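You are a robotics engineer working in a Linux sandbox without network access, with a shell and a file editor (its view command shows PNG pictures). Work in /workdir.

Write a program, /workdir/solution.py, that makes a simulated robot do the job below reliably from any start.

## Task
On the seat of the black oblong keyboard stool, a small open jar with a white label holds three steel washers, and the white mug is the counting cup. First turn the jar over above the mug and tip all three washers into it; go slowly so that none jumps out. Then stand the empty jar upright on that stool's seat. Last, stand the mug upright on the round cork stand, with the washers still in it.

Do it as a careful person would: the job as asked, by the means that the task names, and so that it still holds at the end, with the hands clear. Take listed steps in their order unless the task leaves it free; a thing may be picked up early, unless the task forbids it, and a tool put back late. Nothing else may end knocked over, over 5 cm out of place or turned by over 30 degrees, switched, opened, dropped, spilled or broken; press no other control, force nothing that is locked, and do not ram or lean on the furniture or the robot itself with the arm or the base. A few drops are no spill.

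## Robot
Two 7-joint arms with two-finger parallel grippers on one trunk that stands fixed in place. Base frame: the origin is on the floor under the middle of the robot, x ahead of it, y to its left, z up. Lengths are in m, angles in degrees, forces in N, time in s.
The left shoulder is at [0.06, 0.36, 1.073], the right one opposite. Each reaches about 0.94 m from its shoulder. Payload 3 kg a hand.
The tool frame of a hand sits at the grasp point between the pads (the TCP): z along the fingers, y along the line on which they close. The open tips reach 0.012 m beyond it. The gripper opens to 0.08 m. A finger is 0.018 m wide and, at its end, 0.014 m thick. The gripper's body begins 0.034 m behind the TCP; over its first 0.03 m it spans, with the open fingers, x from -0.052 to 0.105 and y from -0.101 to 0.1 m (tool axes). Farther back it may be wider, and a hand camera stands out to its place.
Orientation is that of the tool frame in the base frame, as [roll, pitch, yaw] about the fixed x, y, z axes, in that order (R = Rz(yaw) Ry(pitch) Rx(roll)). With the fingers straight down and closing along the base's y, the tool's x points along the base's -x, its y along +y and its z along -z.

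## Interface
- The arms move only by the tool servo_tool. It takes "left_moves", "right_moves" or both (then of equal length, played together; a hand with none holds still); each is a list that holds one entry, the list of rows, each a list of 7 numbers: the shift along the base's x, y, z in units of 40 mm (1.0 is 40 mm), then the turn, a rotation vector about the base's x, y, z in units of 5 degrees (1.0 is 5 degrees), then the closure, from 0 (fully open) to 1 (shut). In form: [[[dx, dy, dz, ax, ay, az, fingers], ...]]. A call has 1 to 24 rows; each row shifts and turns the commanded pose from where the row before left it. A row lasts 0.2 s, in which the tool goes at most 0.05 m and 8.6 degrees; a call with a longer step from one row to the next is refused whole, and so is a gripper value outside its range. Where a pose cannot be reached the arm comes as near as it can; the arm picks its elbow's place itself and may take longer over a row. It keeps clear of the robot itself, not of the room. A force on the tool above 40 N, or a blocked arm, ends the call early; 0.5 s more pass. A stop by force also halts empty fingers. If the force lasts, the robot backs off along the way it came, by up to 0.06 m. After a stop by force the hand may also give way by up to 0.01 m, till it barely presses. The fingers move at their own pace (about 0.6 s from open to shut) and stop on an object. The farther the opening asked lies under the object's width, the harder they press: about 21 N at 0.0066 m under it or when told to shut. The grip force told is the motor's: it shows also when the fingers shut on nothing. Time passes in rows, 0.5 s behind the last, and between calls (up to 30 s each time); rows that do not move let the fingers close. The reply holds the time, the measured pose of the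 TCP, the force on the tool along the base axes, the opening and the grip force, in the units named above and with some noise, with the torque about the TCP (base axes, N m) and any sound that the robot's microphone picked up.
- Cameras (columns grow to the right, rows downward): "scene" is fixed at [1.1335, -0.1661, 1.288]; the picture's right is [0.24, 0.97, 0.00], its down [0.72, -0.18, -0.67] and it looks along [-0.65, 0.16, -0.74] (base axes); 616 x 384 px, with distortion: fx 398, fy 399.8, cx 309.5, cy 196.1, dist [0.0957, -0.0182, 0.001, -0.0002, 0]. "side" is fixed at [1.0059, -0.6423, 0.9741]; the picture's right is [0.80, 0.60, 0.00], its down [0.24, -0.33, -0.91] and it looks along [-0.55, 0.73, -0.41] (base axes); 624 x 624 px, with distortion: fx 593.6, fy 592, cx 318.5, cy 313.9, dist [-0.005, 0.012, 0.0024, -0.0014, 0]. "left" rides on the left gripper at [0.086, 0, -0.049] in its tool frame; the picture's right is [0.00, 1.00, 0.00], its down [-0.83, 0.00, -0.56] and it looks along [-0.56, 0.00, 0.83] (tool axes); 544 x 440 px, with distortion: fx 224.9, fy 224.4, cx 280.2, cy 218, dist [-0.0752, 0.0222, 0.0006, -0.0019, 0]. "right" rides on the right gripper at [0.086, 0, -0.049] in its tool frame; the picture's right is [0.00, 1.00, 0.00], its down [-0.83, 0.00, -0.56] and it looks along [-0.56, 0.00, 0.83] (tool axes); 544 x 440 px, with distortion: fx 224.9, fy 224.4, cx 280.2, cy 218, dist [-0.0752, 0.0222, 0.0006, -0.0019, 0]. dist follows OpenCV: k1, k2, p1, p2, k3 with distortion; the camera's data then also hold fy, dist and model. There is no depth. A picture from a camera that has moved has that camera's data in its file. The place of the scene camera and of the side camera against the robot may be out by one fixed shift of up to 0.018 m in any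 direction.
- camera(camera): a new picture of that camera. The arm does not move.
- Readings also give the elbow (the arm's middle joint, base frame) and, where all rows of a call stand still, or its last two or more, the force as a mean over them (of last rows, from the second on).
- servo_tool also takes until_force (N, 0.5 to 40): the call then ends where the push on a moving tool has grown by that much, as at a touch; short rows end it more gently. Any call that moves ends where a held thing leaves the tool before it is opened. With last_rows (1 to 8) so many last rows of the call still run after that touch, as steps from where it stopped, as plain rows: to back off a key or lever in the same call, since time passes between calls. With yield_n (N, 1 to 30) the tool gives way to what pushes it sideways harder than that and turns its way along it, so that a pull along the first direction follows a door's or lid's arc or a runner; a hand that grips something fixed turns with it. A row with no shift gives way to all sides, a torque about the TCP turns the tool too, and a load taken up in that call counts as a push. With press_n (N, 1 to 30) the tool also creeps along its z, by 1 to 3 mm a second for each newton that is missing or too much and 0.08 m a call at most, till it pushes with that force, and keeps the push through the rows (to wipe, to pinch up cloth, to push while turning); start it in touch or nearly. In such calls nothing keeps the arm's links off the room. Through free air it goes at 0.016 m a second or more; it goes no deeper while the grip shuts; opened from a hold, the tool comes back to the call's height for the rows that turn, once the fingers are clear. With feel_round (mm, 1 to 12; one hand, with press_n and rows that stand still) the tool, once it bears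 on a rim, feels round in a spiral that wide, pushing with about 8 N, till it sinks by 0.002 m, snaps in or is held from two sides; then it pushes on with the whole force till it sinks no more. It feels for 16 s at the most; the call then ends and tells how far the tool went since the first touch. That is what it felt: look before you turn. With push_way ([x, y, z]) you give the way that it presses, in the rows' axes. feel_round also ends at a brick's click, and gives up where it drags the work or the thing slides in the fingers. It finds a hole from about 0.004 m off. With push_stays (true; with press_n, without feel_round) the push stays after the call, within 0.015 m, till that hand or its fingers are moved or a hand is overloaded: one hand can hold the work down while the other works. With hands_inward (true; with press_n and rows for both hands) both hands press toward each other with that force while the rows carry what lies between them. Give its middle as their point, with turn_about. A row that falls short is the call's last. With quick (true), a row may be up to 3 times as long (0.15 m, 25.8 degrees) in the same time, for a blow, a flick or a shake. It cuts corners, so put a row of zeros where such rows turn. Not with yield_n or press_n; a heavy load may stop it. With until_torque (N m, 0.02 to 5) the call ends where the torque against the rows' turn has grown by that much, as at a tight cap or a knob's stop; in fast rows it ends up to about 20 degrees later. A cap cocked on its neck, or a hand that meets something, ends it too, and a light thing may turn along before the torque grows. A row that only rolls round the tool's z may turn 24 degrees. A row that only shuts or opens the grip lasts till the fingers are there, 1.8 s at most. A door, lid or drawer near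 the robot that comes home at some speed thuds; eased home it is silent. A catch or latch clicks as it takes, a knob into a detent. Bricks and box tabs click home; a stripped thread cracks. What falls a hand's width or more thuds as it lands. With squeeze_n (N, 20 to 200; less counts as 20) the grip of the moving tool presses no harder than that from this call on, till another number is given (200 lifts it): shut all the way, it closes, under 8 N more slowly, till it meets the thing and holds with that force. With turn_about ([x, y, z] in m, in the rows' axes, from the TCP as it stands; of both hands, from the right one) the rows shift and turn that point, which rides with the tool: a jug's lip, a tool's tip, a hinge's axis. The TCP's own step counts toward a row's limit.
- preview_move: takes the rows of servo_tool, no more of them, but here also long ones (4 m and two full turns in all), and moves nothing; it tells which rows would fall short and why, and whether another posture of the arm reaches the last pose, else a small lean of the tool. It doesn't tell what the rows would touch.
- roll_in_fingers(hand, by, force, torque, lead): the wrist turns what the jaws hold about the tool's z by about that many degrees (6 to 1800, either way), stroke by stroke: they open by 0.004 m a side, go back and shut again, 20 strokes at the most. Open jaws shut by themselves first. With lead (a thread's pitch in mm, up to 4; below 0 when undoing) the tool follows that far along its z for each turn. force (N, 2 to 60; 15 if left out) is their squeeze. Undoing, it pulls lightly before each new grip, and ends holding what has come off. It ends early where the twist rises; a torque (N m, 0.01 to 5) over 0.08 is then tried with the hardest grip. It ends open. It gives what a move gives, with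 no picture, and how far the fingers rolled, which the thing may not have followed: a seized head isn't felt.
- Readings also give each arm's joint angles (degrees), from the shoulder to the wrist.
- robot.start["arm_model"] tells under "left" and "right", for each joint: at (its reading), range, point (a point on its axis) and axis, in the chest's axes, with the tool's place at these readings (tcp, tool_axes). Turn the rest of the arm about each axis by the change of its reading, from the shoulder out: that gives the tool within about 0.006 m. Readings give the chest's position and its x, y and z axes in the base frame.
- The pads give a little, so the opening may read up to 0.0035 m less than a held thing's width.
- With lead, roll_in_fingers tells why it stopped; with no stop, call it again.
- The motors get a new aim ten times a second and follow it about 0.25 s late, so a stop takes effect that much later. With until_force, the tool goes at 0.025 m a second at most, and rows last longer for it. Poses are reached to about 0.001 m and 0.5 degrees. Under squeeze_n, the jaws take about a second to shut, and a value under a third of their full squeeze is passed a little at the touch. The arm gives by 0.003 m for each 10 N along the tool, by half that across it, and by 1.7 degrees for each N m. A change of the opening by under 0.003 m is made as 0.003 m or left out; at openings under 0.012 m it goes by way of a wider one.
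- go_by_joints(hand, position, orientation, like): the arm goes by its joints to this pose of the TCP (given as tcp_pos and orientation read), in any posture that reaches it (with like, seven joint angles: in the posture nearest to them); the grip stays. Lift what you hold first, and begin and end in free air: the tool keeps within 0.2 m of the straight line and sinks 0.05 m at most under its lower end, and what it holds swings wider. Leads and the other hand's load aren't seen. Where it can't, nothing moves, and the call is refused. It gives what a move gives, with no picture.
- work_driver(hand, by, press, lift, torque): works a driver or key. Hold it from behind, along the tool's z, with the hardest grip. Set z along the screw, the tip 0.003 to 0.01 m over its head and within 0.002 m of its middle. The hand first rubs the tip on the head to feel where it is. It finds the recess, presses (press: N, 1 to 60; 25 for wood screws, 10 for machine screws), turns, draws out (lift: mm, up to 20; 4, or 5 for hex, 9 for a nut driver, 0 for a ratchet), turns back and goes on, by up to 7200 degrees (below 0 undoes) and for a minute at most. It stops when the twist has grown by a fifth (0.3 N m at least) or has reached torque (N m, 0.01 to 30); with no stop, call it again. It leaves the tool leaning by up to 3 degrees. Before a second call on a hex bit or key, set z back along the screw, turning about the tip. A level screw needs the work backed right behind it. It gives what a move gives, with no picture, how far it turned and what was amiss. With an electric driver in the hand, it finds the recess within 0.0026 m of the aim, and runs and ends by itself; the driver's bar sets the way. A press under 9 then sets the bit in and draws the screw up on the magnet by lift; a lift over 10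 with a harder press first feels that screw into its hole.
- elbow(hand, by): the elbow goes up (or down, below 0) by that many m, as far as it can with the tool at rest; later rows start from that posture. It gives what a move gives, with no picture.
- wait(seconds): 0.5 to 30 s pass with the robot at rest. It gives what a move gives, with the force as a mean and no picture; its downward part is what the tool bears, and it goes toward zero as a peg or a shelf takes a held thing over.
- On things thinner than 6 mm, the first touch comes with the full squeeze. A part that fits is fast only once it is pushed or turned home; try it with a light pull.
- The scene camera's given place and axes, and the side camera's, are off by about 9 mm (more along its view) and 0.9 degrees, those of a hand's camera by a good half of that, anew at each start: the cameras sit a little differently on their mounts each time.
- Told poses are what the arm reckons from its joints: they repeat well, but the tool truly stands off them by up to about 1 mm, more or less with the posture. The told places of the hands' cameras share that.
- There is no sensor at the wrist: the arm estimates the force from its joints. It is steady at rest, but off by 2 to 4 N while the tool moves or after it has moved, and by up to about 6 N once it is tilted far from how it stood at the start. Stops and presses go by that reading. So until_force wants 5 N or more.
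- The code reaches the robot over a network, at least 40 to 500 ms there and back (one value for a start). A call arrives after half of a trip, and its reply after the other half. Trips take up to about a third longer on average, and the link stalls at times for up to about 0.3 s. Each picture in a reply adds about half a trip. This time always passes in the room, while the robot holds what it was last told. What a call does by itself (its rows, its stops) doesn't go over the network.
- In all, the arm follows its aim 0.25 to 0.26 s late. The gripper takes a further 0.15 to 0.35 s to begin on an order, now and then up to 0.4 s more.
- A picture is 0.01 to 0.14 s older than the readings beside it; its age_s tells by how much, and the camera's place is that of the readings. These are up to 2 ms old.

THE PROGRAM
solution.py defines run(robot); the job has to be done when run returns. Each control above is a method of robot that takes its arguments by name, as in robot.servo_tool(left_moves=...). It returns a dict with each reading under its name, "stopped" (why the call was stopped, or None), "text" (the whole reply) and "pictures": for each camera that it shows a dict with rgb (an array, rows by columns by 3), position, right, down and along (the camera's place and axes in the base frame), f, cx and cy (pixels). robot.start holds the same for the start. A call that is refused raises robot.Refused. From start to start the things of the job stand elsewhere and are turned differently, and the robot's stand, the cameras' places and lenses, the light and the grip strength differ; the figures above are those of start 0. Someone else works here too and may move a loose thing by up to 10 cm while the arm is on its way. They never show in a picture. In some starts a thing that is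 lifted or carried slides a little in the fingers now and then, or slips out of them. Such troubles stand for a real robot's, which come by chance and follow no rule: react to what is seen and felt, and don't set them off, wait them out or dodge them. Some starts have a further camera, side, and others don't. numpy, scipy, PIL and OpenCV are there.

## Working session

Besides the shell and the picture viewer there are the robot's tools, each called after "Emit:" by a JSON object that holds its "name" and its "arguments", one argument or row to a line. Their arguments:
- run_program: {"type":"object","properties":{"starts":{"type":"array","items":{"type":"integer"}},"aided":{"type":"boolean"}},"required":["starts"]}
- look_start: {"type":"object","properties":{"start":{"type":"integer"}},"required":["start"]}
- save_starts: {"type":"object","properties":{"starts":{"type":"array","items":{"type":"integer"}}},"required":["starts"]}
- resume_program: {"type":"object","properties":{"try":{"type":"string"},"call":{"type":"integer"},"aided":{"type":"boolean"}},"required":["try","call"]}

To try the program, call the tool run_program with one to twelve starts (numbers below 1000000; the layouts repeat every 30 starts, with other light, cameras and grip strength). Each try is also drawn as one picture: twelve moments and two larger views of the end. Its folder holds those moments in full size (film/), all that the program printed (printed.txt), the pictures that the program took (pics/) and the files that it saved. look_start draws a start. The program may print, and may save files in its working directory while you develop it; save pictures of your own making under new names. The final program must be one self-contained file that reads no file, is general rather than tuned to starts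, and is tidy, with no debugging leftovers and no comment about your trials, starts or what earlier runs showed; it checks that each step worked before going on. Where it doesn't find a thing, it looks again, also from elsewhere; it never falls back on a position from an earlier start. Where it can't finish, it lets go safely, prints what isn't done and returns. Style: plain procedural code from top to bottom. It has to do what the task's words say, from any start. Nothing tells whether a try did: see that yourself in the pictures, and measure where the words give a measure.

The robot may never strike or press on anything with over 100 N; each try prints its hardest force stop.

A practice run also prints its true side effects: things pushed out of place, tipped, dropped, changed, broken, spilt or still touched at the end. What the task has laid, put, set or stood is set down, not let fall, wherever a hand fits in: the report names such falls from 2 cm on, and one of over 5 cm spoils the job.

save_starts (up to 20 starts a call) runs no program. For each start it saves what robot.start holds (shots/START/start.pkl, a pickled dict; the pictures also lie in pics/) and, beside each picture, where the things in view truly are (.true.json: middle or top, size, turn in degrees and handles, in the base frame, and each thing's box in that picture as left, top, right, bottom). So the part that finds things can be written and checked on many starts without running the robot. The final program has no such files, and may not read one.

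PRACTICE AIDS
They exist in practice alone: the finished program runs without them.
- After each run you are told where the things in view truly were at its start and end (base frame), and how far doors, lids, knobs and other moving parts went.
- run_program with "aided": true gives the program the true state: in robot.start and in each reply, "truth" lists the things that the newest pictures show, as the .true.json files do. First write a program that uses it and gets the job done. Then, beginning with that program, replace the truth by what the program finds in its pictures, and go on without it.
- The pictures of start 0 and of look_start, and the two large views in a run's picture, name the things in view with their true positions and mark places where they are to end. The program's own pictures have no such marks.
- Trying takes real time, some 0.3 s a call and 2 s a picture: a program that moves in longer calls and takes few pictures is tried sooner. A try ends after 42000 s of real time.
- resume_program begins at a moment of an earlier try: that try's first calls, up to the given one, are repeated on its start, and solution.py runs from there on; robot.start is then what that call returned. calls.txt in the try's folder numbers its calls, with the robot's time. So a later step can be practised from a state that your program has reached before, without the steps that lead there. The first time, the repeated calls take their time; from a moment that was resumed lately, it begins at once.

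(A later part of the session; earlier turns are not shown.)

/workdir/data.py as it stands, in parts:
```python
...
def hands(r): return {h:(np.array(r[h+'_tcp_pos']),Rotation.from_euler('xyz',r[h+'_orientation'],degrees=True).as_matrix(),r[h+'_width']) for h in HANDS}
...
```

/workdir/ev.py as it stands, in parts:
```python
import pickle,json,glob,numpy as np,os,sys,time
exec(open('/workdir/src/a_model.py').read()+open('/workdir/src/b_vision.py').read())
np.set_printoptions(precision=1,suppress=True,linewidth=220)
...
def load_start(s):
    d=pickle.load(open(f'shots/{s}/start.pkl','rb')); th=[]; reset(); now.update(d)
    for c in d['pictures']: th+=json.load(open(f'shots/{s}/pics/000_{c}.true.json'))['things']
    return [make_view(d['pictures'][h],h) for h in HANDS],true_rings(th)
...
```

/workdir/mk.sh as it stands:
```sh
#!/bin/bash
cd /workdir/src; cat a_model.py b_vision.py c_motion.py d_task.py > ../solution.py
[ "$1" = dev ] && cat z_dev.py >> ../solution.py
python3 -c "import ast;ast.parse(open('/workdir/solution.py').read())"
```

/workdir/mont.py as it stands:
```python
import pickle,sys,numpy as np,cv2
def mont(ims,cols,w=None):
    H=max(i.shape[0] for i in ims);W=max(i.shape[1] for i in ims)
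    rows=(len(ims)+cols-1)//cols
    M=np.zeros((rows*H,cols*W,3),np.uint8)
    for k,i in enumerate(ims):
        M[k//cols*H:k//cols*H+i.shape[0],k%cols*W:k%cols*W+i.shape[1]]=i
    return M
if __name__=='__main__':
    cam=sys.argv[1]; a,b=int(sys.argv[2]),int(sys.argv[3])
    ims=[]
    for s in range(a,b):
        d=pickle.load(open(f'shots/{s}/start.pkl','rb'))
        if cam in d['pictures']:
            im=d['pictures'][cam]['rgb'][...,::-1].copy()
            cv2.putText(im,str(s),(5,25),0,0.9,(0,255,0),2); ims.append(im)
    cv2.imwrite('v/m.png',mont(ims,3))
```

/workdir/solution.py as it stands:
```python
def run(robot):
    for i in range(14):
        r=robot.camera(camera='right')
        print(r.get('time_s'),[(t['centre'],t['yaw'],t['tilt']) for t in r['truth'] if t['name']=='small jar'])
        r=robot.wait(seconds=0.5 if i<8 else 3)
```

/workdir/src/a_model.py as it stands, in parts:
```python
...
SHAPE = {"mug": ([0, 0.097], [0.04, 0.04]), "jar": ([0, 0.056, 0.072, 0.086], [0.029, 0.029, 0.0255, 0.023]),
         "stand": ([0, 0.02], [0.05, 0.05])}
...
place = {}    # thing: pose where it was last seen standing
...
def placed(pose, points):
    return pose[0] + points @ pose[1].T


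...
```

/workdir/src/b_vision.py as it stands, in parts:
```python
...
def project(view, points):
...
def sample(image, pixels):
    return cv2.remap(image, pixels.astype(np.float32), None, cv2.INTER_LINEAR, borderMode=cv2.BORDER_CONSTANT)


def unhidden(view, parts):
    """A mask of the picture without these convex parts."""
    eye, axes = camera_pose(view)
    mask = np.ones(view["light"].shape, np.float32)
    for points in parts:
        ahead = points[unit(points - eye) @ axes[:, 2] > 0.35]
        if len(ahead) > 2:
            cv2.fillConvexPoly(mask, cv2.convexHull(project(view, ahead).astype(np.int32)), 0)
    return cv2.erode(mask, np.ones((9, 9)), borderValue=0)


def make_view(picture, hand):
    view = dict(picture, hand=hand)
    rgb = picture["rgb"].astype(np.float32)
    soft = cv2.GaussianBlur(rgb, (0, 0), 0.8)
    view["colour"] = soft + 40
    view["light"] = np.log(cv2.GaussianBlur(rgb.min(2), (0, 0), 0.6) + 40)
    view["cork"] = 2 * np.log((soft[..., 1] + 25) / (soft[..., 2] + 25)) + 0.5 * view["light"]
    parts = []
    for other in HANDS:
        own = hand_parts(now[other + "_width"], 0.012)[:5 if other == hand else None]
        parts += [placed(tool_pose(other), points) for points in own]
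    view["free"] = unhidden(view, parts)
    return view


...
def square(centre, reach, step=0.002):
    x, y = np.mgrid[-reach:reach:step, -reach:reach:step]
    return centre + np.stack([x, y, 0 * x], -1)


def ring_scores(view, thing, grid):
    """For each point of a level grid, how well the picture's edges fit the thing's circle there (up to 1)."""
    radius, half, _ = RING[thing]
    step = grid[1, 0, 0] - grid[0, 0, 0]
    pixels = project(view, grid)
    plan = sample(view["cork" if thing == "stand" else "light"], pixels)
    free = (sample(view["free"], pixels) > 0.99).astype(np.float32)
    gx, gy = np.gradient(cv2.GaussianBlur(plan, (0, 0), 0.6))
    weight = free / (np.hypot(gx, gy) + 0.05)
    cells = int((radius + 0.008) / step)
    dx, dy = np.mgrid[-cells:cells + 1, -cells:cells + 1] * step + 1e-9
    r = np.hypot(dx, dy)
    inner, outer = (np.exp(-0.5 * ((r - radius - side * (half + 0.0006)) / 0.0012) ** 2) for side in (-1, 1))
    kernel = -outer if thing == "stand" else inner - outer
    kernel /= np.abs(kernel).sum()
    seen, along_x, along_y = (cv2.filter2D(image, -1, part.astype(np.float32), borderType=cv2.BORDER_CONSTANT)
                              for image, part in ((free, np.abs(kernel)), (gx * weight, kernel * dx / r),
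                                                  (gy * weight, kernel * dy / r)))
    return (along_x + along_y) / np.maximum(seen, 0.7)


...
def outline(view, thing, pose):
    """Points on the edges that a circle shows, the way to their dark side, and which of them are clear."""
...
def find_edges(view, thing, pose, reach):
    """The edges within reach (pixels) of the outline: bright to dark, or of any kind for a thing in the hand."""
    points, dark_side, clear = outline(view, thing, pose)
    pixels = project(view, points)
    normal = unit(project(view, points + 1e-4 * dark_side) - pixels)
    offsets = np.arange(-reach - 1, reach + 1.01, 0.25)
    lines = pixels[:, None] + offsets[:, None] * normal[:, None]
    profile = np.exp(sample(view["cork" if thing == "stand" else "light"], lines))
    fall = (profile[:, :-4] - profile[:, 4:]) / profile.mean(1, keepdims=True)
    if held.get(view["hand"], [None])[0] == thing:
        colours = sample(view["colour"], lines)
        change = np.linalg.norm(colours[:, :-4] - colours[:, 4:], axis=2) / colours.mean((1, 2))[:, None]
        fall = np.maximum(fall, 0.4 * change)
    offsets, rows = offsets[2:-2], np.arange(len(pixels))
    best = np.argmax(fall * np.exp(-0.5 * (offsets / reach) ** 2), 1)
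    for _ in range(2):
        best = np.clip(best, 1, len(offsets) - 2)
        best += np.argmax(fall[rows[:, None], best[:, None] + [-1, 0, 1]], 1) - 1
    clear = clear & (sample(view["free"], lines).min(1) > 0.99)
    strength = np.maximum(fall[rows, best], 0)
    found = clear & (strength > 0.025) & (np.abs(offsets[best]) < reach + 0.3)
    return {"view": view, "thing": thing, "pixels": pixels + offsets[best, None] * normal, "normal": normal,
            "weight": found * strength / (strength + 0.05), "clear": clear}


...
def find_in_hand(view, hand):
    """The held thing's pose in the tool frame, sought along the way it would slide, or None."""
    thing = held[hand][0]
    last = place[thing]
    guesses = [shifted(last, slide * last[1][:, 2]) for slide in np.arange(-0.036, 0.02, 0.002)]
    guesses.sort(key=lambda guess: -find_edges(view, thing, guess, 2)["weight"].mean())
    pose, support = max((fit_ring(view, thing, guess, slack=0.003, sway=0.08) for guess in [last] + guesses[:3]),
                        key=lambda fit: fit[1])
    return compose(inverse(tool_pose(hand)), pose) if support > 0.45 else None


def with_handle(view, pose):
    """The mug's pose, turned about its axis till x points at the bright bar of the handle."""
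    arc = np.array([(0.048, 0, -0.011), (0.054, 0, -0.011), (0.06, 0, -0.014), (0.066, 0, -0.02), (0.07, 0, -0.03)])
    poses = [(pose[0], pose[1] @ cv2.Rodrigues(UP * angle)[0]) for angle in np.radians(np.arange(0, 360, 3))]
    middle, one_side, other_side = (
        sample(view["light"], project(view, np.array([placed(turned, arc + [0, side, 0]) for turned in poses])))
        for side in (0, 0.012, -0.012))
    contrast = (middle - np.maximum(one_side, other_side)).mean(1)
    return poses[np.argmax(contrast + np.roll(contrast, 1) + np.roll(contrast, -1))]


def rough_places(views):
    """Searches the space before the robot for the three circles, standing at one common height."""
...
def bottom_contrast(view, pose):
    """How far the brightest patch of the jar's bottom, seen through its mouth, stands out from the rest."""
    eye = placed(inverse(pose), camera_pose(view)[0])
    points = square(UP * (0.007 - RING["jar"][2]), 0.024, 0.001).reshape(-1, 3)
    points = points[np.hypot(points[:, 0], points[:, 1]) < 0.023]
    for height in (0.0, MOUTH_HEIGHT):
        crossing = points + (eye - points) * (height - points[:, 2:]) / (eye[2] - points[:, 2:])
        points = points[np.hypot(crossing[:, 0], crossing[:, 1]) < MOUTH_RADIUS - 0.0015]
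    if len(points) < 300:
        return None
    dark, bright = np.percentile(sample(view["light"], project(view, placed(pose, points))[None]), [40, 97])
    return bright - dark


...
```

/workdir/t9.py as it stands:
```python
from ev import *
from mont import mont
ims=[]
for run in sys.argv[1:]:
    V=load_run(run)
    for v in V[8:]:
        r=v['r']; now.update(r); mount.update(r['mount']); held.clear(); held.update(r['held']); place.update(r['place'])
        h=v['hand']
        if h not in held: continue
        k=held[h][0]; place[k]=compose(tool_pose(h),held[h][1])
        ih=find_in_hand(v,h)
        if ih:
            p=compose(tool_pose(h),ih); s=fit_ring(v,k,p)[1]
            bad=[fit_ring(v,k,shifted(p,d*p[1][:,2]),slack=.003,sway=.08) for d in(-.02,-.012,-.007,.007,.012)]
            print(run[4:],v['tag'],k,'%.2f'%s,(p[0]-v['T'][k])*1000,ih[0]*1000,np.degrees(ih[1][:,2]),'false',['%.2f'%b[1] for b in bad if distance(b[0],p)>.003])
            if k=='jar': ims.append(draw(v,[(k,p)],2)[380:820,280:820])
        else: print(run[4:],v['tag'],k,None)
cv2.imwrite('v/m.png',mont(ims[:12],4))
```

View /workdir/v/m.png

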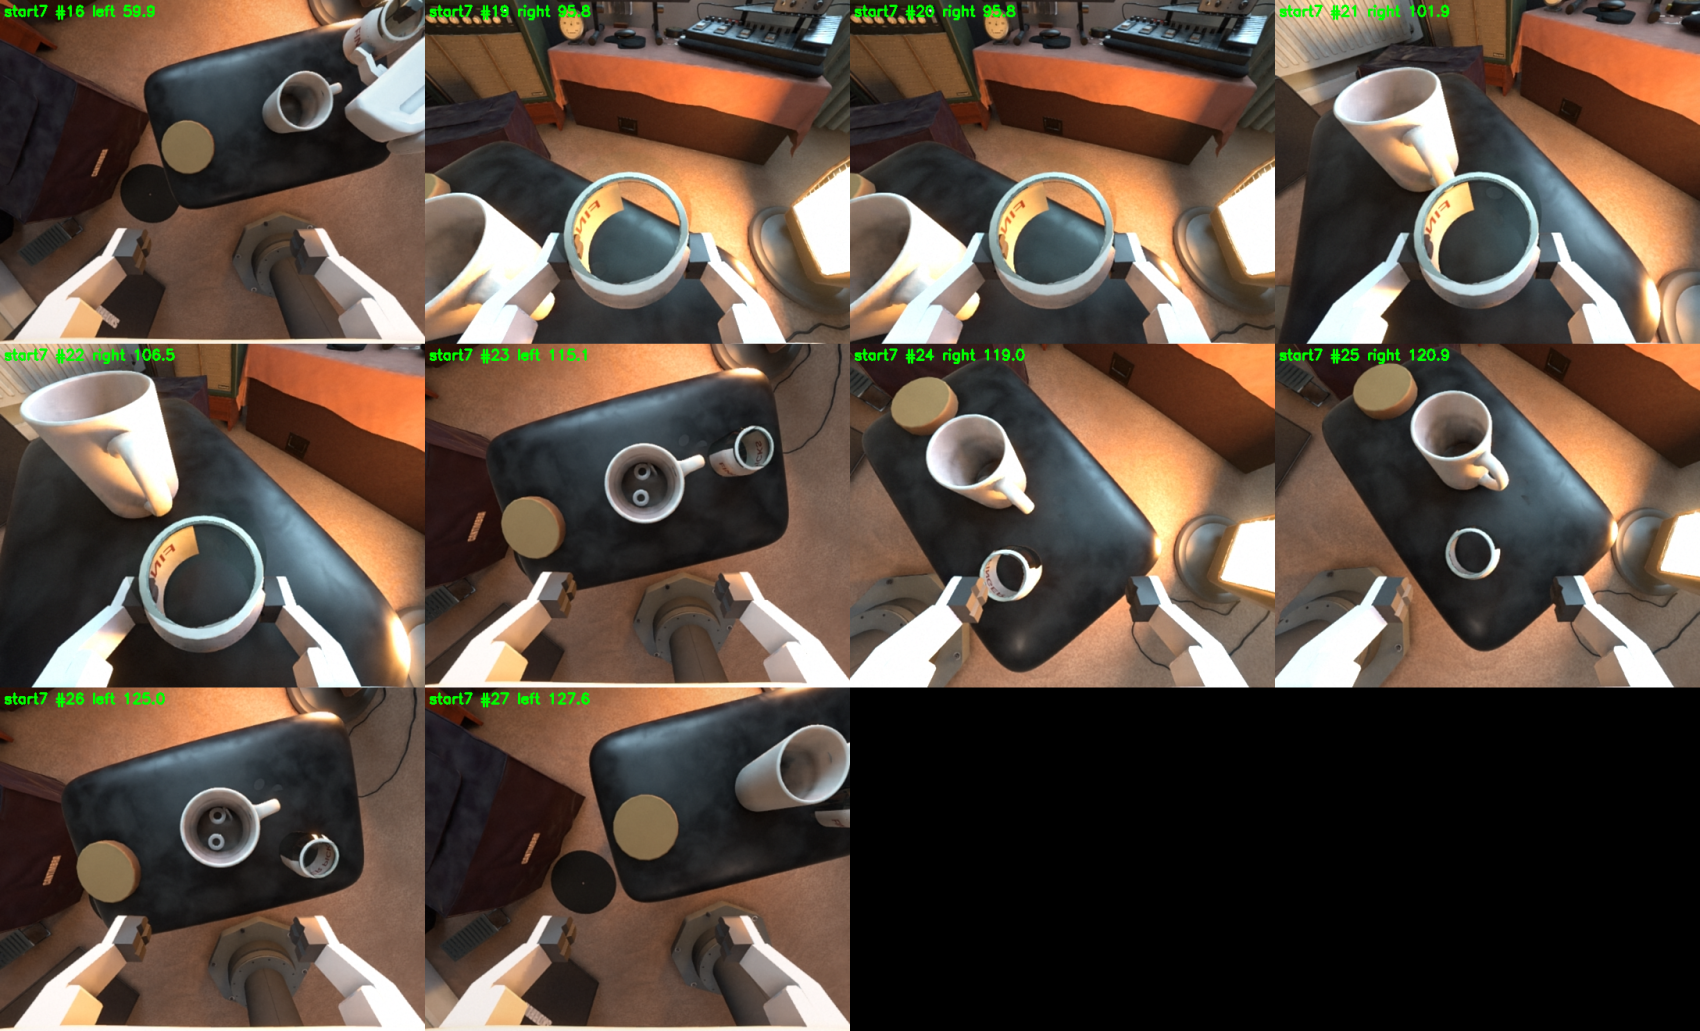

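```bash
cd /workdir && python3 - <<'EOF'
s=open('/workdir/src/b_vision.py').read()
a=s.index('    if held.get(view["hand"]');b=s.index('    offsets, rows = offsets[2:-2]')
s=s[:a]+s[b:]
s=s.replace('''"""The edges within reach (pixels) of the outline: bright to dark, or of any kind for a thing in the hand."""''','''"""The bright-to-dark edges within reach (pixels) of the circle's outline."""''')
a=s.index('    view["colour"]');b=s.index('    parts = []\n    for other')
s=s[:a]+'''    warmth = np.maximum(soft[..., 0] - soft[..., 2], 0)
    white = cv2.GaussianBlur(rgb.min(2), (0, 0), 0.6)
    view["mug"] = view["washer"] = np.log(white + 40)
    view["jar"] = np.log(np.maximum(white - warmth, 0.25 * white) + 40)
    view["stand"] = 2 * np.log((soft[..., 1] + 25) / (soft[..., 2] + 25)) + 0.5 * np.log(soft.mean(2) + 40)
'''+s[b:]
s=s.replace('view["cork" if thing == "stand" else "light"]','view[thing]').replace('view["light"].shape','view["rgb"].shape[:2]')
s=s.replace('sample(view["light"], project(view, np.array([placed(turned','sample(view["mug"], project(view, np.array([placed(turned').replace('np.percentile(sample(view["light"]','np.percentile(sample(view["washer"]')
s=s.replace('''def make_view(picture, hand):
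''','''def make_view(picture, hand):
    """Adds to a picture, for each thing, a grey picture in which it is bright, and the mask of the hands."""
''')
open('/workdir/src/b_vision.py','w').write(s)
EOF
grep -n '"light"' src/*.py; python3 t9.py 009_start0 009_start7
```

```text
start0 14 jar 0.83 [-0.2  0.1 -0.6] [23.9  0.8 -4.1] [ 55.3  -0.1 -15. ] false ['0.16', '0.49', '0.49', '0.21']
start0 15 jar 0.89 [-1.2 -0.  -0.9] [23.7  0.9 -4.4] [ 55.2   0.  -15.3] false ['0.15', '0.40', '0.17']
start0 19 jar 0.87 [-1.3 -0.5 -0.3] [23.5  0.8 -4.2] [ 55.4   0.1 -14.7] false ['0.13', '0.42', '0.19']
start0 20 jar 0.83 [-0.7 -1.6 -0.4] [24.4  0.6 -4. ] [ 55.6  -0.1 -14. ] false ['0.09', '0.45', '0.44', '0.21']
start0 21 jar 0.86 [-0.3 -0.9 -0.8] [24.1  0.9 -4.2] [ 55.3  -0.  -14.9] false ['0.16', '0.46', '0.47', '0.22']
start0 28 mug 0.95 [0.3 0.2 0.7] [  6.   36.5 -22.5] [ 12.8   0.9 -55.8] false ['0.04', '0.04', '0.06', '0.11', '0.06']
start0 29 mug 0.88 [2.3 1.2 2.4] [  7.7  34.8 -23.9] [ 12.8   1.9 -55.8] false ['0.04', '0.06', '0.07', '0.17', '0.06']
start0 30 mug 0.91 [-0.  -1.3  1.3] [  5.8  37.1 -22. ] [ 12.9   1.5 -55.8] false ['0.04', '0.04', '0.23', '0.07', '0.04']
start0 31 mug 0.91 [-0.1 -0.1  0.6] [  5.7  36.9 -22.3] [ 12.8   1.3 -55.8] false ['0.05', '0.02', '0.04', '0.07', '0.02']
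start0 32 mug 0.99 [-0.4  5.1 -0.9] [  5.8  37.  -22.2] [ 13.    2.  -55.8] false ['0.05', '0.07', '0.20', '0.11', '0.04']
start0 33 mug 0.93 [1.2 6.3 0.7] [  7.5  35.2 -23.7] [ 12.9   2.9 -55.7] false ['0.04', '0.09', '0.21', '0.14', '0.08']
start0 34 mug 0.96 [ 1.1  6.9 -1.2] [  6.8  35.4 -22.7] [ 12.8   2.4 -55.8] false ['0.05', '0.08', '0.20', '0.15', '0.06']
start0 35 mug 0.89 [ 1.2  6.8 -1. ] [  7.   35.4 -22.8] [ 12.9   2.6 -55.8] false ['0.05', '0.10', '0.13', '0.09', '0.08']
start0 36 mug 0.88 [ 2.4  7.  -0.1] [  7.3  35.  -23.5] [ 13.    3.  -55.7] false ['0.05', '0.09', '0.17', '0.10', '0.07']
start7 14 jar 0.81 [-2.  -0.4 -2.8] [23.2 -0.7 -1.8] [ 55.    0.3 -16.1] false ['0.23', '0.42', '0.28']
start7 15 jar 0.84 [-3.2  0.4 -2.5] [23.1 -0.9 -1.9] [ 54.7   0.8 -17.1] false ['0.20', '0.37', '0.28']
start7 19 jar 0.85 [-4.9 -0.2 -2.6] [28.8 -1.2 -1.1] [ 53.8   0.1 -19.8] false ['0.18', '0.37', '0.32']
start7 20 jar 0.86 [-4.6 -0.1 -2.7] [28.8 -1.2 -0.8] [ 54.    0.2 -19. ] false ['0.20', '0.39', '0.38']
start7 21 jar 0.86 [-2.9 -1.  -1.6] [29.2 -0.8 -1.5] [ 54.2   0.2 -18.5] false ['0.19', '0.44', '0.26']
start7 22 jar 0.86 [-2.4 -0.5 -2.4] [28.7 -0.7 -1.1] [ 54.    0.8 -19.1] false ['0.16', '0.33', '0.25']
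start7 30 mug 0.71 [-0.2 -0.5 -0.4] [  5.6  37.4 -21.5] [ 12.2   0.9 -56. ] false ['0.05', '0.05', '0.11', '0.03', '0.00']
start7 31 mug 0.71 [-0.1 -0.4 -0.4] [  5.6  37.4 -21.6] [ 12.2   1.  -56. ] false ['0.06', '0.05', '0.11', '0.03', '0.00']
start7 32 mug 0.77 [-0.1 -0.5 -0.3] [  5.7  37.8 -21. ] [ 12.3   1.3 -56. ] false ['0.07', '0.05', '0.19', '0.05', '0.00']
start7 33 mug 0.77 [ 0.1 -0.2 -0. ] [  5.7  37.4 -21.3] [ 12.2   1.1 -56. ] false ['0.07', '0.07', '0.10', '0.03', '0.00']
start7 34 mug 0.77 [-1.   4.3 -1.5] [  5.8  37.6 -21.3] [ 12.1   1.4 -56. ] false ['0.07', '0.05', '0.10', '0.05', '0.00']
start7 35 mug 0.77 [-1.2  4.2 -1.8] [  5.7  37.8 -21.1] [ 12.1   1.4 -56. ] false ['0.04', '0.05', '0.16', '0.05', '0.00']
start7 36 mug 0.91 [-2.2  4.4 -1.5] [  4.3  37.5 -18.7] [ 10.9   1.7 -56.2] false ['0.04', '0.02', '0.12', '0.05', '0.00']
start7 37 mug 0.90 [-0.5  5.4 -0.3] [  5.7  36.  -19.8] [ 10.9   2.5 -56.2] false ['0.05', '0.05', '0.07', '0.05', '0.00']
start7 38 mug 0.91 [-1.3  4.6 -1.8] [  4.8  37.5 -18.7] [ 11.    1.8 -56.2] false ['0.04', '0.03', '0.10', '0.07', '0.00']
```

View /workdir/v/m.png

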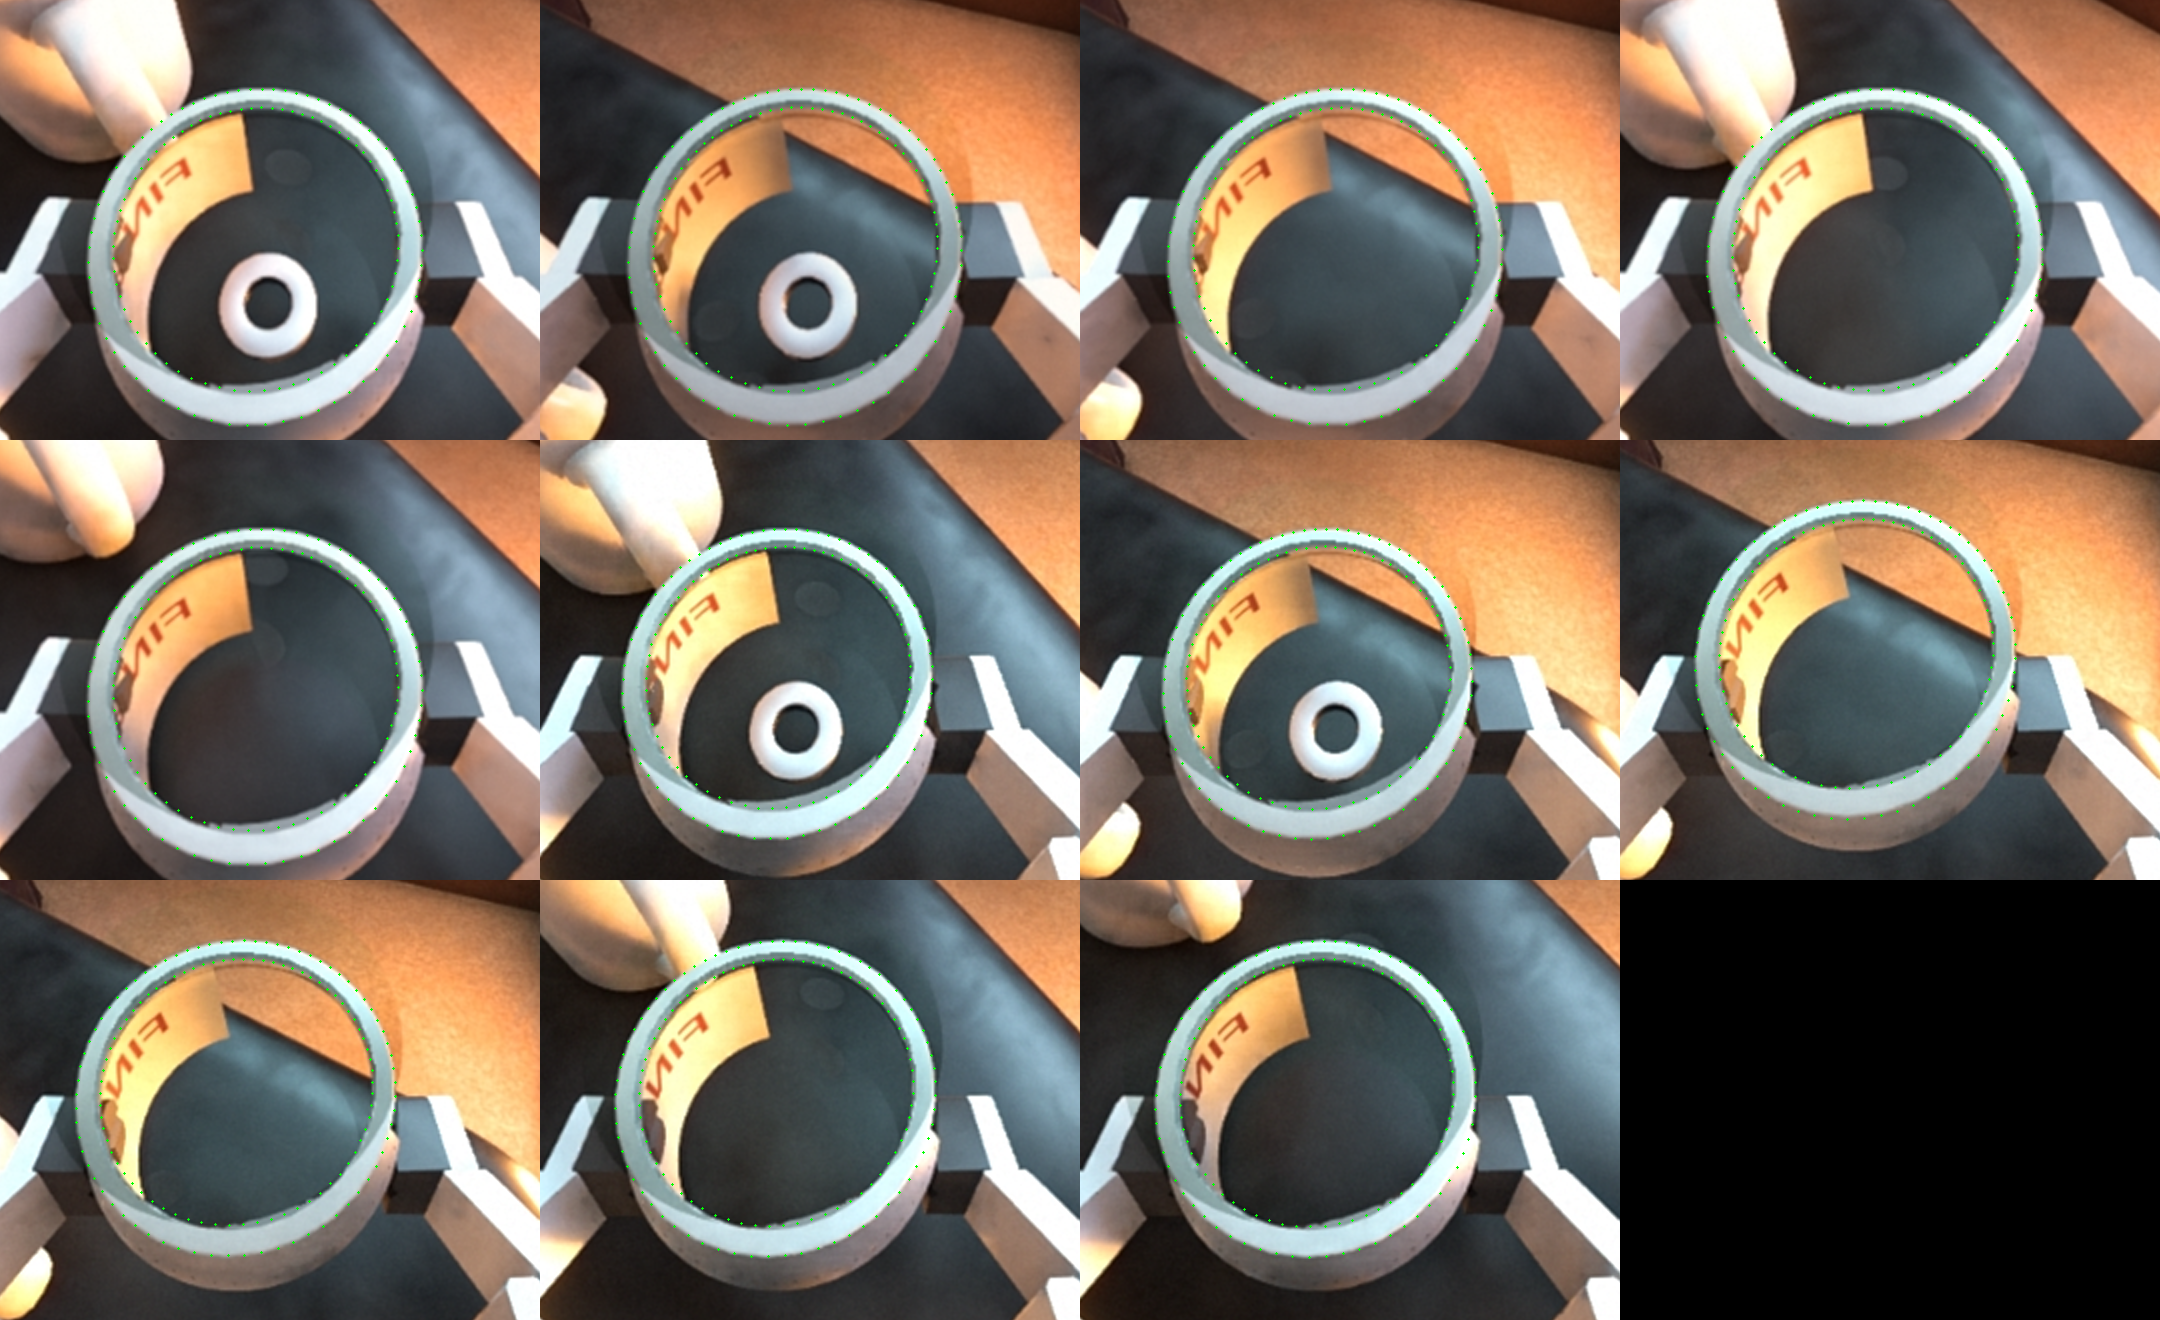

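```bash
cd /workdir && sed -i 's/if support > 0.45 else None/if support > 0.55 else None/' src/b_vision.py && cat > t10.py <<'EOF'
from ev import *
worst={}
for s in sorted(map(int,os.listdir('shots'))):
    V,T=load_start(s); f=rough_places(V); place.update(f)
    bad=[k for k in SHAPE if (k in T)!=(k in f) or (k in f and np.linalg.norm(f[k][0]-T[k])>0.022)]
    sc={}
    for k in f:
        g=square(f[k][0],0.1); sc[k]=round(float(cv2.GaussianBlur(sum(cv2.dilate(ring_scores(v,k,g),np.ones((9,9))) for v in V),(0,0),1.5).max()),2); worst[k]=min(worst.get(k,9),sc[k])
    if bad: print(s,bad,sc,{k:(f[k][0]-T[k])*1000 for k in f if k in T})
print(worst)
EOF
python3 t10.py; ./mk.sh dev
```

```text
{'mug': 1.1, 'jar': 1.09, 'stand': 1.34}
```

Emit:
{"name": "run_program", "arguments": {
  "starts": [3,5,9,10,12,13,14,15,16,17,18,19],
  "aided": true
}}

```text
start 3: the program ran to its end; ended at 216 s after 124 calls; force stops 0; side effects: none; picture: runs/011_start3/film.png
truly, at the start (base frame, m): small jar middle [0.652, -0.11, 0.509], turned -90.0 degrees; mug middle [0.652, -0.021, 0.514], turned -92.0 degrees; stool seat top [0.651, -0.002, 0.468], turned -100.0 degrees; cork record stand middle [0.668, 0.186, 0.474], turned -92.0 degrees
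truly, at the end (base frame, m): small jar middle [0.663, -0.11, 0.509], turned -85.0 degrees; mug middle [0.667, 0.171, 0.533], turned -89.0 degrees; washer middle [0.651, 0.2, 0.491], turned 29.0 degrees; washer middle [0.688, 0.181, 0.495], turned 126.0 degrees; stool seat top [0.651, -0.002, 0.468], turned -100.0 degrees; cork record stand middle [0.667, 0.186, 0.474], turned -92.0 degrees; keyboard stool middle [0.651, -0.002, 0.234], turned -100.0 degrees
truly, parts that move: stool clamp knob turns from 0 (shut) to 360 (open) degrees: 360 at the start, 360 to 360 on the way, 360 at the end
All done.

start 5: the program ran to its end; ended at 133 s after 92 calls; force stops 0; side effects: none; picture: runs/011_start5/film.png
truly, at the start (base frame, m): small jar middle [0.652, -0.16, 0.509], turned -90.0 degrees; mug middle [0.652, -0.071, 0.514], turned -92.0 degrees; washer middle [0.65, -0.16, 0.472], turned -90.0 degrees; washer middle [0.65, -0.16, 0.474], turned -90.0 degrees; washer middle [0.65, -0.16, 0.477], turned -90.0 degrees; stool seat top [0.651, -0.052, 0.468], turned -100.0 degrees; cork record stand middle [0.667, 0.135, 0.474], turned -92.0 degrees
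truly, at the end (base frame, m): small jar middle [0.65, -0.184, 0.51], turned -85.0 degrees; mug middle [0.669, 0.123, 0.532], turned -90.0 degrees; washer middle [0.661, 0.125, 0.493], turned 82.0 degrees; washer middle [0.683, 0.134, 0.492], turned -85.0 degrees; washer middle [0.654, 0.152, 0.491], turned -12.0 degrees; stool seat top [0.651, -0.052, 0.468], turned -100.0 degrees; cork record stand middle [0.667, 0.135, 0.474], turned -92.0 degrees; keyboard stool middle [0.651, -0.052, 0.234], turned -100.0 degrees
All done.

start 9: the program ran to its end; ended at 137 s after 92 calls; force stops 0; side effects: none; picture: runs/011_start9/film.png
truly, at the start (base frame, m): small jar middle [0.652, -0.11, 0.509], turned -90.0 degrees; mug middle [0.652, -0.021, 0.514], turned -92.0 degrees; washer middle [0.65, -0.11, 0.472], turned -90.0 degrees; washer middle [0.65, -0.11, 0.474], turned -90.0 degrees; washer middle [0.65, -0.11, 0.477], turned -90.0 degrees; stool seat top [0.651, -0.002, 0.468], turned -100.0 degrees; cork record stand middle [0.667, 0.183, 0.474], turned -91.0 degrees
truly, at the end (base frame, m): small jar middle [0.637, -0.135, 0.51], turned -85.0 degrees; mug middle [0.669, 0.17, 0.533], turned -90.0 degrees; washer middle [0.663, 0.204, 0.491], turned -159.0 degrees; washer middle [0.665, 0.187, 0.495], turned -79.0 degrees; washer middle [0.672, 0.177, 0.493], turned 110.0 degrees; stool seat top [0.651, -0.002, 0.468], turned -100.0 degrees; cork record stand middle [0.667, 0.183, 0.474], turned -91.0 degrees; keyboard stool middle [0.651, -0.002, 0.234], turned -100.0 degrees
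All done.

start 10: the program ran to its end; ended at 170 s after 117 calls; force stops 0; side effects: none; picture: runs/011_start10/film.png
truly, at the start (base frame, m): small jar middle [0.652, -0.21, 0.509], turned -90.0 degrees; mug middle [0.652, -0.121, 0.514], turned -92.0 degrees; washer middle [0.65, -0.21, 0.472], turned -90.0 degrees; washer middle [0.65, -0.21, 0.474], turned -90.0 degrees; washer middle [0.65, -0.21, 0.477], turned -90.0 degrees; stool seat top [0.651, -0.102, 0.468], turned -100.0 degrees; cork record stand middle [0.667, 0.087, 0.474], turned -93.0 degrees
truly, at the end (base frame, m): small jar middle [0.663, -0.212, 0.509], turned -25.0 degrees; mug middle [0.667, 0.074, 0.532], turned -93.0 degrees; washer middle [0.679, 0.096, 0.491], turned 176.0 degrees; washer middle [0.65, 0.087, 0.495], turned 46.0 degrees; washer middle [0.654, 0.081, 0.492], turned 66.0 degrees; stool seat top [0.651, -0.102, 0.468], turned -100.0 degrees; cork record stand middle [0.667, 0.087, 0.474], turned -93.0 degrees; keyboard stool middle [0.651, -0.102, 0.234], turned -100.0 degrees
All done.

start 12: the program ran to its end; ended at 177 s after 92 calls; force stops 0; side effects: none; picture: runs/011_start12/film.png
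truly, at the start (base frame, m): small jar middle [0.652, -0.11, 0.509], turned -90.0 degrees; mug middle [0.652, -0.021, 0.514], turned -92.0 degrees; washer middle [0.65, -0.11, 0.472], turned -90.0 degrees; washer middle [0.65, -0.11, 0.474], turned -90.0 degrees; washer middle [0.65, -0.11, 0.477], turned -90.0 degrees; stool seat top [0.651, -0.002, 0.468], turned -100.0 degrees; cork record stand middle [0.667, 0.183, 0.474], turned -90.0 degrees
truly, at the end (base frame, m): small jar middle [0.638, -0.137, 0.509], turned -90.0 degrees; mug middle [0.668, 0.169, 0.533], turned -91.0 degrees; washer middle [0.675, 0.164, 0.496], turned -107.0 degrees; washer middle [0.685, 0.173, 0.495], turned -122.0 degrees; washer middle [0.689, 0.185, 0.492], turned -69.0 degrees; stool seat top [0.651, -0.002, 0.468], turned -100.0 degrees; cork record stand middle [0.667, 0.183, 0.474], turned -90.0 degrees; keyboard stool middle [0.651, -0.002, 0.234], turned -100.0 degrees
All done.

start 13: the program ran to its end; ended at 140 s after 92 calls; force stops 0; side effects: none; picture: runs/011_start13/film.png
truly, at the start (base frame, m): small jar middle [0.652, -0.21, 0.509], turned -90.0 degrees; mug middle [0.652, -0.121, 0.514], turned -92.0 degrees; washer middle [0.65, -0.21, 0.472], turned -90.0 degrees; washer middle [0.65, -0.21, 0.474], turned -90.0 degrees; washer middle [0.65, -0.21, 0.477], turned -90.0 degrees; stool seat top [0.651, -0.102, 0.468], turned -100.0 degrees; cork record stand middle [0.667, 0.083, 0.474], turned -90.0 degrees
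truly, at the end (base frame, m): small jar middle [0.637, -0.238, 0.509], turned -90.0 degrees; mug middle [0.667, 0.068, 0.533], turned -94.0 degrees; washer middle [0.651, 0.096, 0.491], turned -35.0 degrees; washer middle [0.664, 0.097, 0.493], turned -73.0 degrees; washer middle [0.669, 0.073, 0.493], turned 140.0 degrees; stool seat top [0.651, -0.102, 0.468], turned -100.0 degrees; cork record stand middle [0.667, 0.083, 0.474], turned -90.0 degrees; keyboard stool middle [0.651, -0.102, 0.234], turned -100.0 degrees
All done.

start 14: the program ran to its end; ended at 156 s after 92 calls; force stops 0; side effects: none; picture: runs/011_start14/film.png
truly, at the start (base frame, m): small jar middle [0.652, -0.16, 0.509], turned -90.0 degrees; mug middle [0.652, -0.071, 0.514], turned -92.0 degrees; washer middle [0.65, -0.16, 0.477], turned -90.0 degrees; stool seat top [0.651, -0.052, 0.468], turned -100.0 degrees; cork record stand middle [0.668, 0.138, 0.474], turned -89.0 degrees
truly, at the end (base frame, m): small jar middle [0.635, -0.185, 0.51], turned -90.0 degrees; mug middle [0.669, 0.122, 0.532], turned -92.0 degrees; washer middle [0.662, 0.145, 0.493], turned -78.0 degrees; washer middle [0.676, 0.165, 0.5], turned 137.0 degrees; washer middle [0.649, 0.138, 0.492], turned -147.0 degrees; stool seat top [0.651, -0.052, 0.468], turned -100.0 degrees; cork record stand middle [0.668, 0.138, 0.474], turned -89.0 degrees; keyboard stool middle [0.651, -0.052, 0.234], turned -100.0 degrees
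All done.

start 15: the program ran to its end; ended at 135 s after 92 calls; force stops 0; side effects: none; picture: runs/011_start15/film.png
truly, at the start (base frame, m): small jar middle [0.652, -0.11, 0.509], turned -90.0 degrees; mug middle [0.652, -0.021, 0.514], turned -92.0 degrees; washer middle [0.65, -0.11, 0.472], turned -90.0 degrees; washer middle [0.65, -0.11, 0.474], turned -90.0 degrees; washer middle [0.65, -0.11, 0.477], turned -90.0 degrees; cork record stand middle [0.668, 0.182, 0.474], turned -89.0 degrees
truly, at the end (base frame, m): small jar middle [0.637, -0.134, 0.51], turned -90.0 degrees; mug middle [0.667, 0.168, 0.533], turned -92.0 degrees; washer middle [0.652, 0.18, 0.492], turned 136.0 degrees; washer middle [0.689, 0.185, 0.495], turned -122.0 degrees; washer middle [0.689, 0.184, 0.492], turned -132.0 degrees; stool seat top [0.651, -0.002, 0.468], turned -100.0 degrees; cork record stand middle [0.668, 0.182, 0.474], turned -89.0 degrees; keyboard stool middle [0.651, -0.002, 0.234], turned -100.0 degrees
All done.

start 16: the program ran to its end; ended at 162 s after 97 calls; force stops 0; side effects: none; picture: runs/011_start16/film.png
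truly, at the start (base frame, m): small jar middle [0.652, -0.21, 0.509], turned -90.0 degrees; mug middle [0.652, -0.121, 0.514], turned -92.0 degrees; washer middle [0.65, -0.21, 0.472], turned -90.0 degrees; washer middle [0.65, -0.21, 0.474], turned -90.0 degrees; washer middle [0.65, -0.21, 0.477], turned -90.0 degrees; stool seat top [0.651, -0.102, 0.468], turned -100.0 degrees; cork record stand middle [0.667, 0.084, 0.474], turned -90.0 degrees
truly, at the end (base frame, m): small jar middle [0.639, -0.237, 0.509], turned -90.0 degrees; mug middle [0.674, 0.075, 0.532], turned -91.0 degrees; washer middle [0.679, 0.111, 0.494], turned -115.0 degrees; washer middle [0.686, 0.106, 0.493], turned -51.0 degrees; washer middle [0.685, 0.091, 0.492], turned -77.0 degrees; stool seat top [0.651, -0.102, 0.468], turned -100.0 degrees; cork record stand middle [0.667, 0.084, 0.474], turned -90.0 degrees; keyboard stool middle [0.651, -0.102, 0.234], turned -100.0 degrees
truly, parts that move: stool clamp knob turns from 0 (shut) to 360 (open) degrees: 360 at the start, 360 to 360 on the way, 360 at the end
All done.

start 17: the program ran to its end; ended at 142 s after 92 calls; force stops 0; side effects: none; picture: runs/011_start17/film.png
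truly, at the start (base frame, m): small jar middle [0.652, -0.16, 0.509], turned -90.0 degrees; mug middle [0.652, -0.071, 0.514], turned -92.0 degrees; washer middle [0.65, -0.16, 0.472], turned -90.0 degrees; washer middle [0.65, -0.16, 0.474], turned -90.0 degrees; washer middle [0.65, -0.16, 0.477], turned -90.0 degrees; stool seat top [0.651, -0.052, 0.468], turned -100.0 degrees; cork record stand middle [0.668, 0.132, 0.474], turned -89.0 degrees
truly, at the end (base frame, m): small jar middle [0.634, -0.184, 0.51], turned -86.0 degrees; mug middle [0.673, 0.124, 0.532], turned -92.0 degrees; washer middle [0.659, 0.129, 0.495], turned 5.0 degrees; washer middle [0.662, 0.132, 0.492], turned 5.0 degrees; washer middle [0.664, 0.147, 0.494], turned 104.0 degrees; stool seat top [0.651, -0.052, 0.468], turned -100.0 degrees; cork record stand middle [0.668, 0.132, 0.474], turned -89.0 degrees; keyboard stool middle [0.651, -0.052, 0.234], turned -100.0 degrees
All done.

start 18: the program ran to its end; ended at 131 s after 92 calls; force stops 0; side effects: none; picture: runs/011_start18/film.png
truly, at the start (base frame, m): small jar middle [0.652, -0.16, 0.509], turned -90.0 degrees; mug middle [0.652, -0.071, 0.514], turned -92.0 degrees; washer middle [0.65, -0.16, 0.477], turned -90.0 degrees; cork record stand middle [0.667, 0.137, 0.474], turned -93.0 degrees
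truly, at the end (base frame, m): small jar middle [0.649, -0.183, 0.51], turned -94.0 degrees; mug middle [0.667, 0.123, 0.532], turned -92.0 degrees; washer middle [0.651, 0.16, 0.5], turned -94.0 degrees; washer middle [0.653, 0.141, 0.492], turned -81.0 degrees; washer middle [0.664, 0.119, 0.493], turned -25.0 degrees; stool seat top [0.651, -0.052, 0.468], turned -100.0 degrees; cork record stand middle [0.667, 0.137, 0.474], turned -93.0 degrees; keyboard stool middle [0.651, -0.052, 0.234], turned -100.0 degrees
All done.

start 19: the program ran to its end; ended at 201 s after 117 calls; force stops 0; side effects: none; picture: runs/011_start19/film.png
truly, at the start (base frame, m): small jar middle [0.652, -0.16, 0.509], turned -90.0 degrees; mug middle [0.652, -0.071, 0.514], turned -92.0 degrees; washer middle [0.65, -0.16, 0.472], turned -90.0 degrees; washer middle [0.65, -0.16, 0.474], turned -90.0 degrees; washer middle [0.65, -0.16, 0.477], turned -90.0 degrees; stool seat top [0.651, -0.052, 0.468], turned -100.0 degrees; cork record stand middle [0.667, 0.134, 0.474], turned -91.0 degrees
truly, at the end (base frame, m): small jar middle [0.631, -0.186, 0.51], turned -89.0 degrees; mug middle [0.668, 0.12, 0.533], turned -91.0 degrees; washer middle [0.655, 0.145, 0.491], turned 165.0 degrees; washer middle [0.652, 0.136, 0.495], turned 125.0 degrees; washer middle [0.652, 0.145, 0.497], turned 101.0 degrees; stool seat top [0.651, -0.052, 0.468], turned -100.0 degrees; cork record stand middle [0.667, 0.134, 0.474], turned -91.0 degrees; keyboard stool middle [0.651, -0.052, 0.234], turned -100.0 degrees
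truly, parts that move: stool clamp knob turns from 0 (shut) to 360 (open) degrees: 360 at the start, 360 to 360 on the way, 360 at the end
All done.
```

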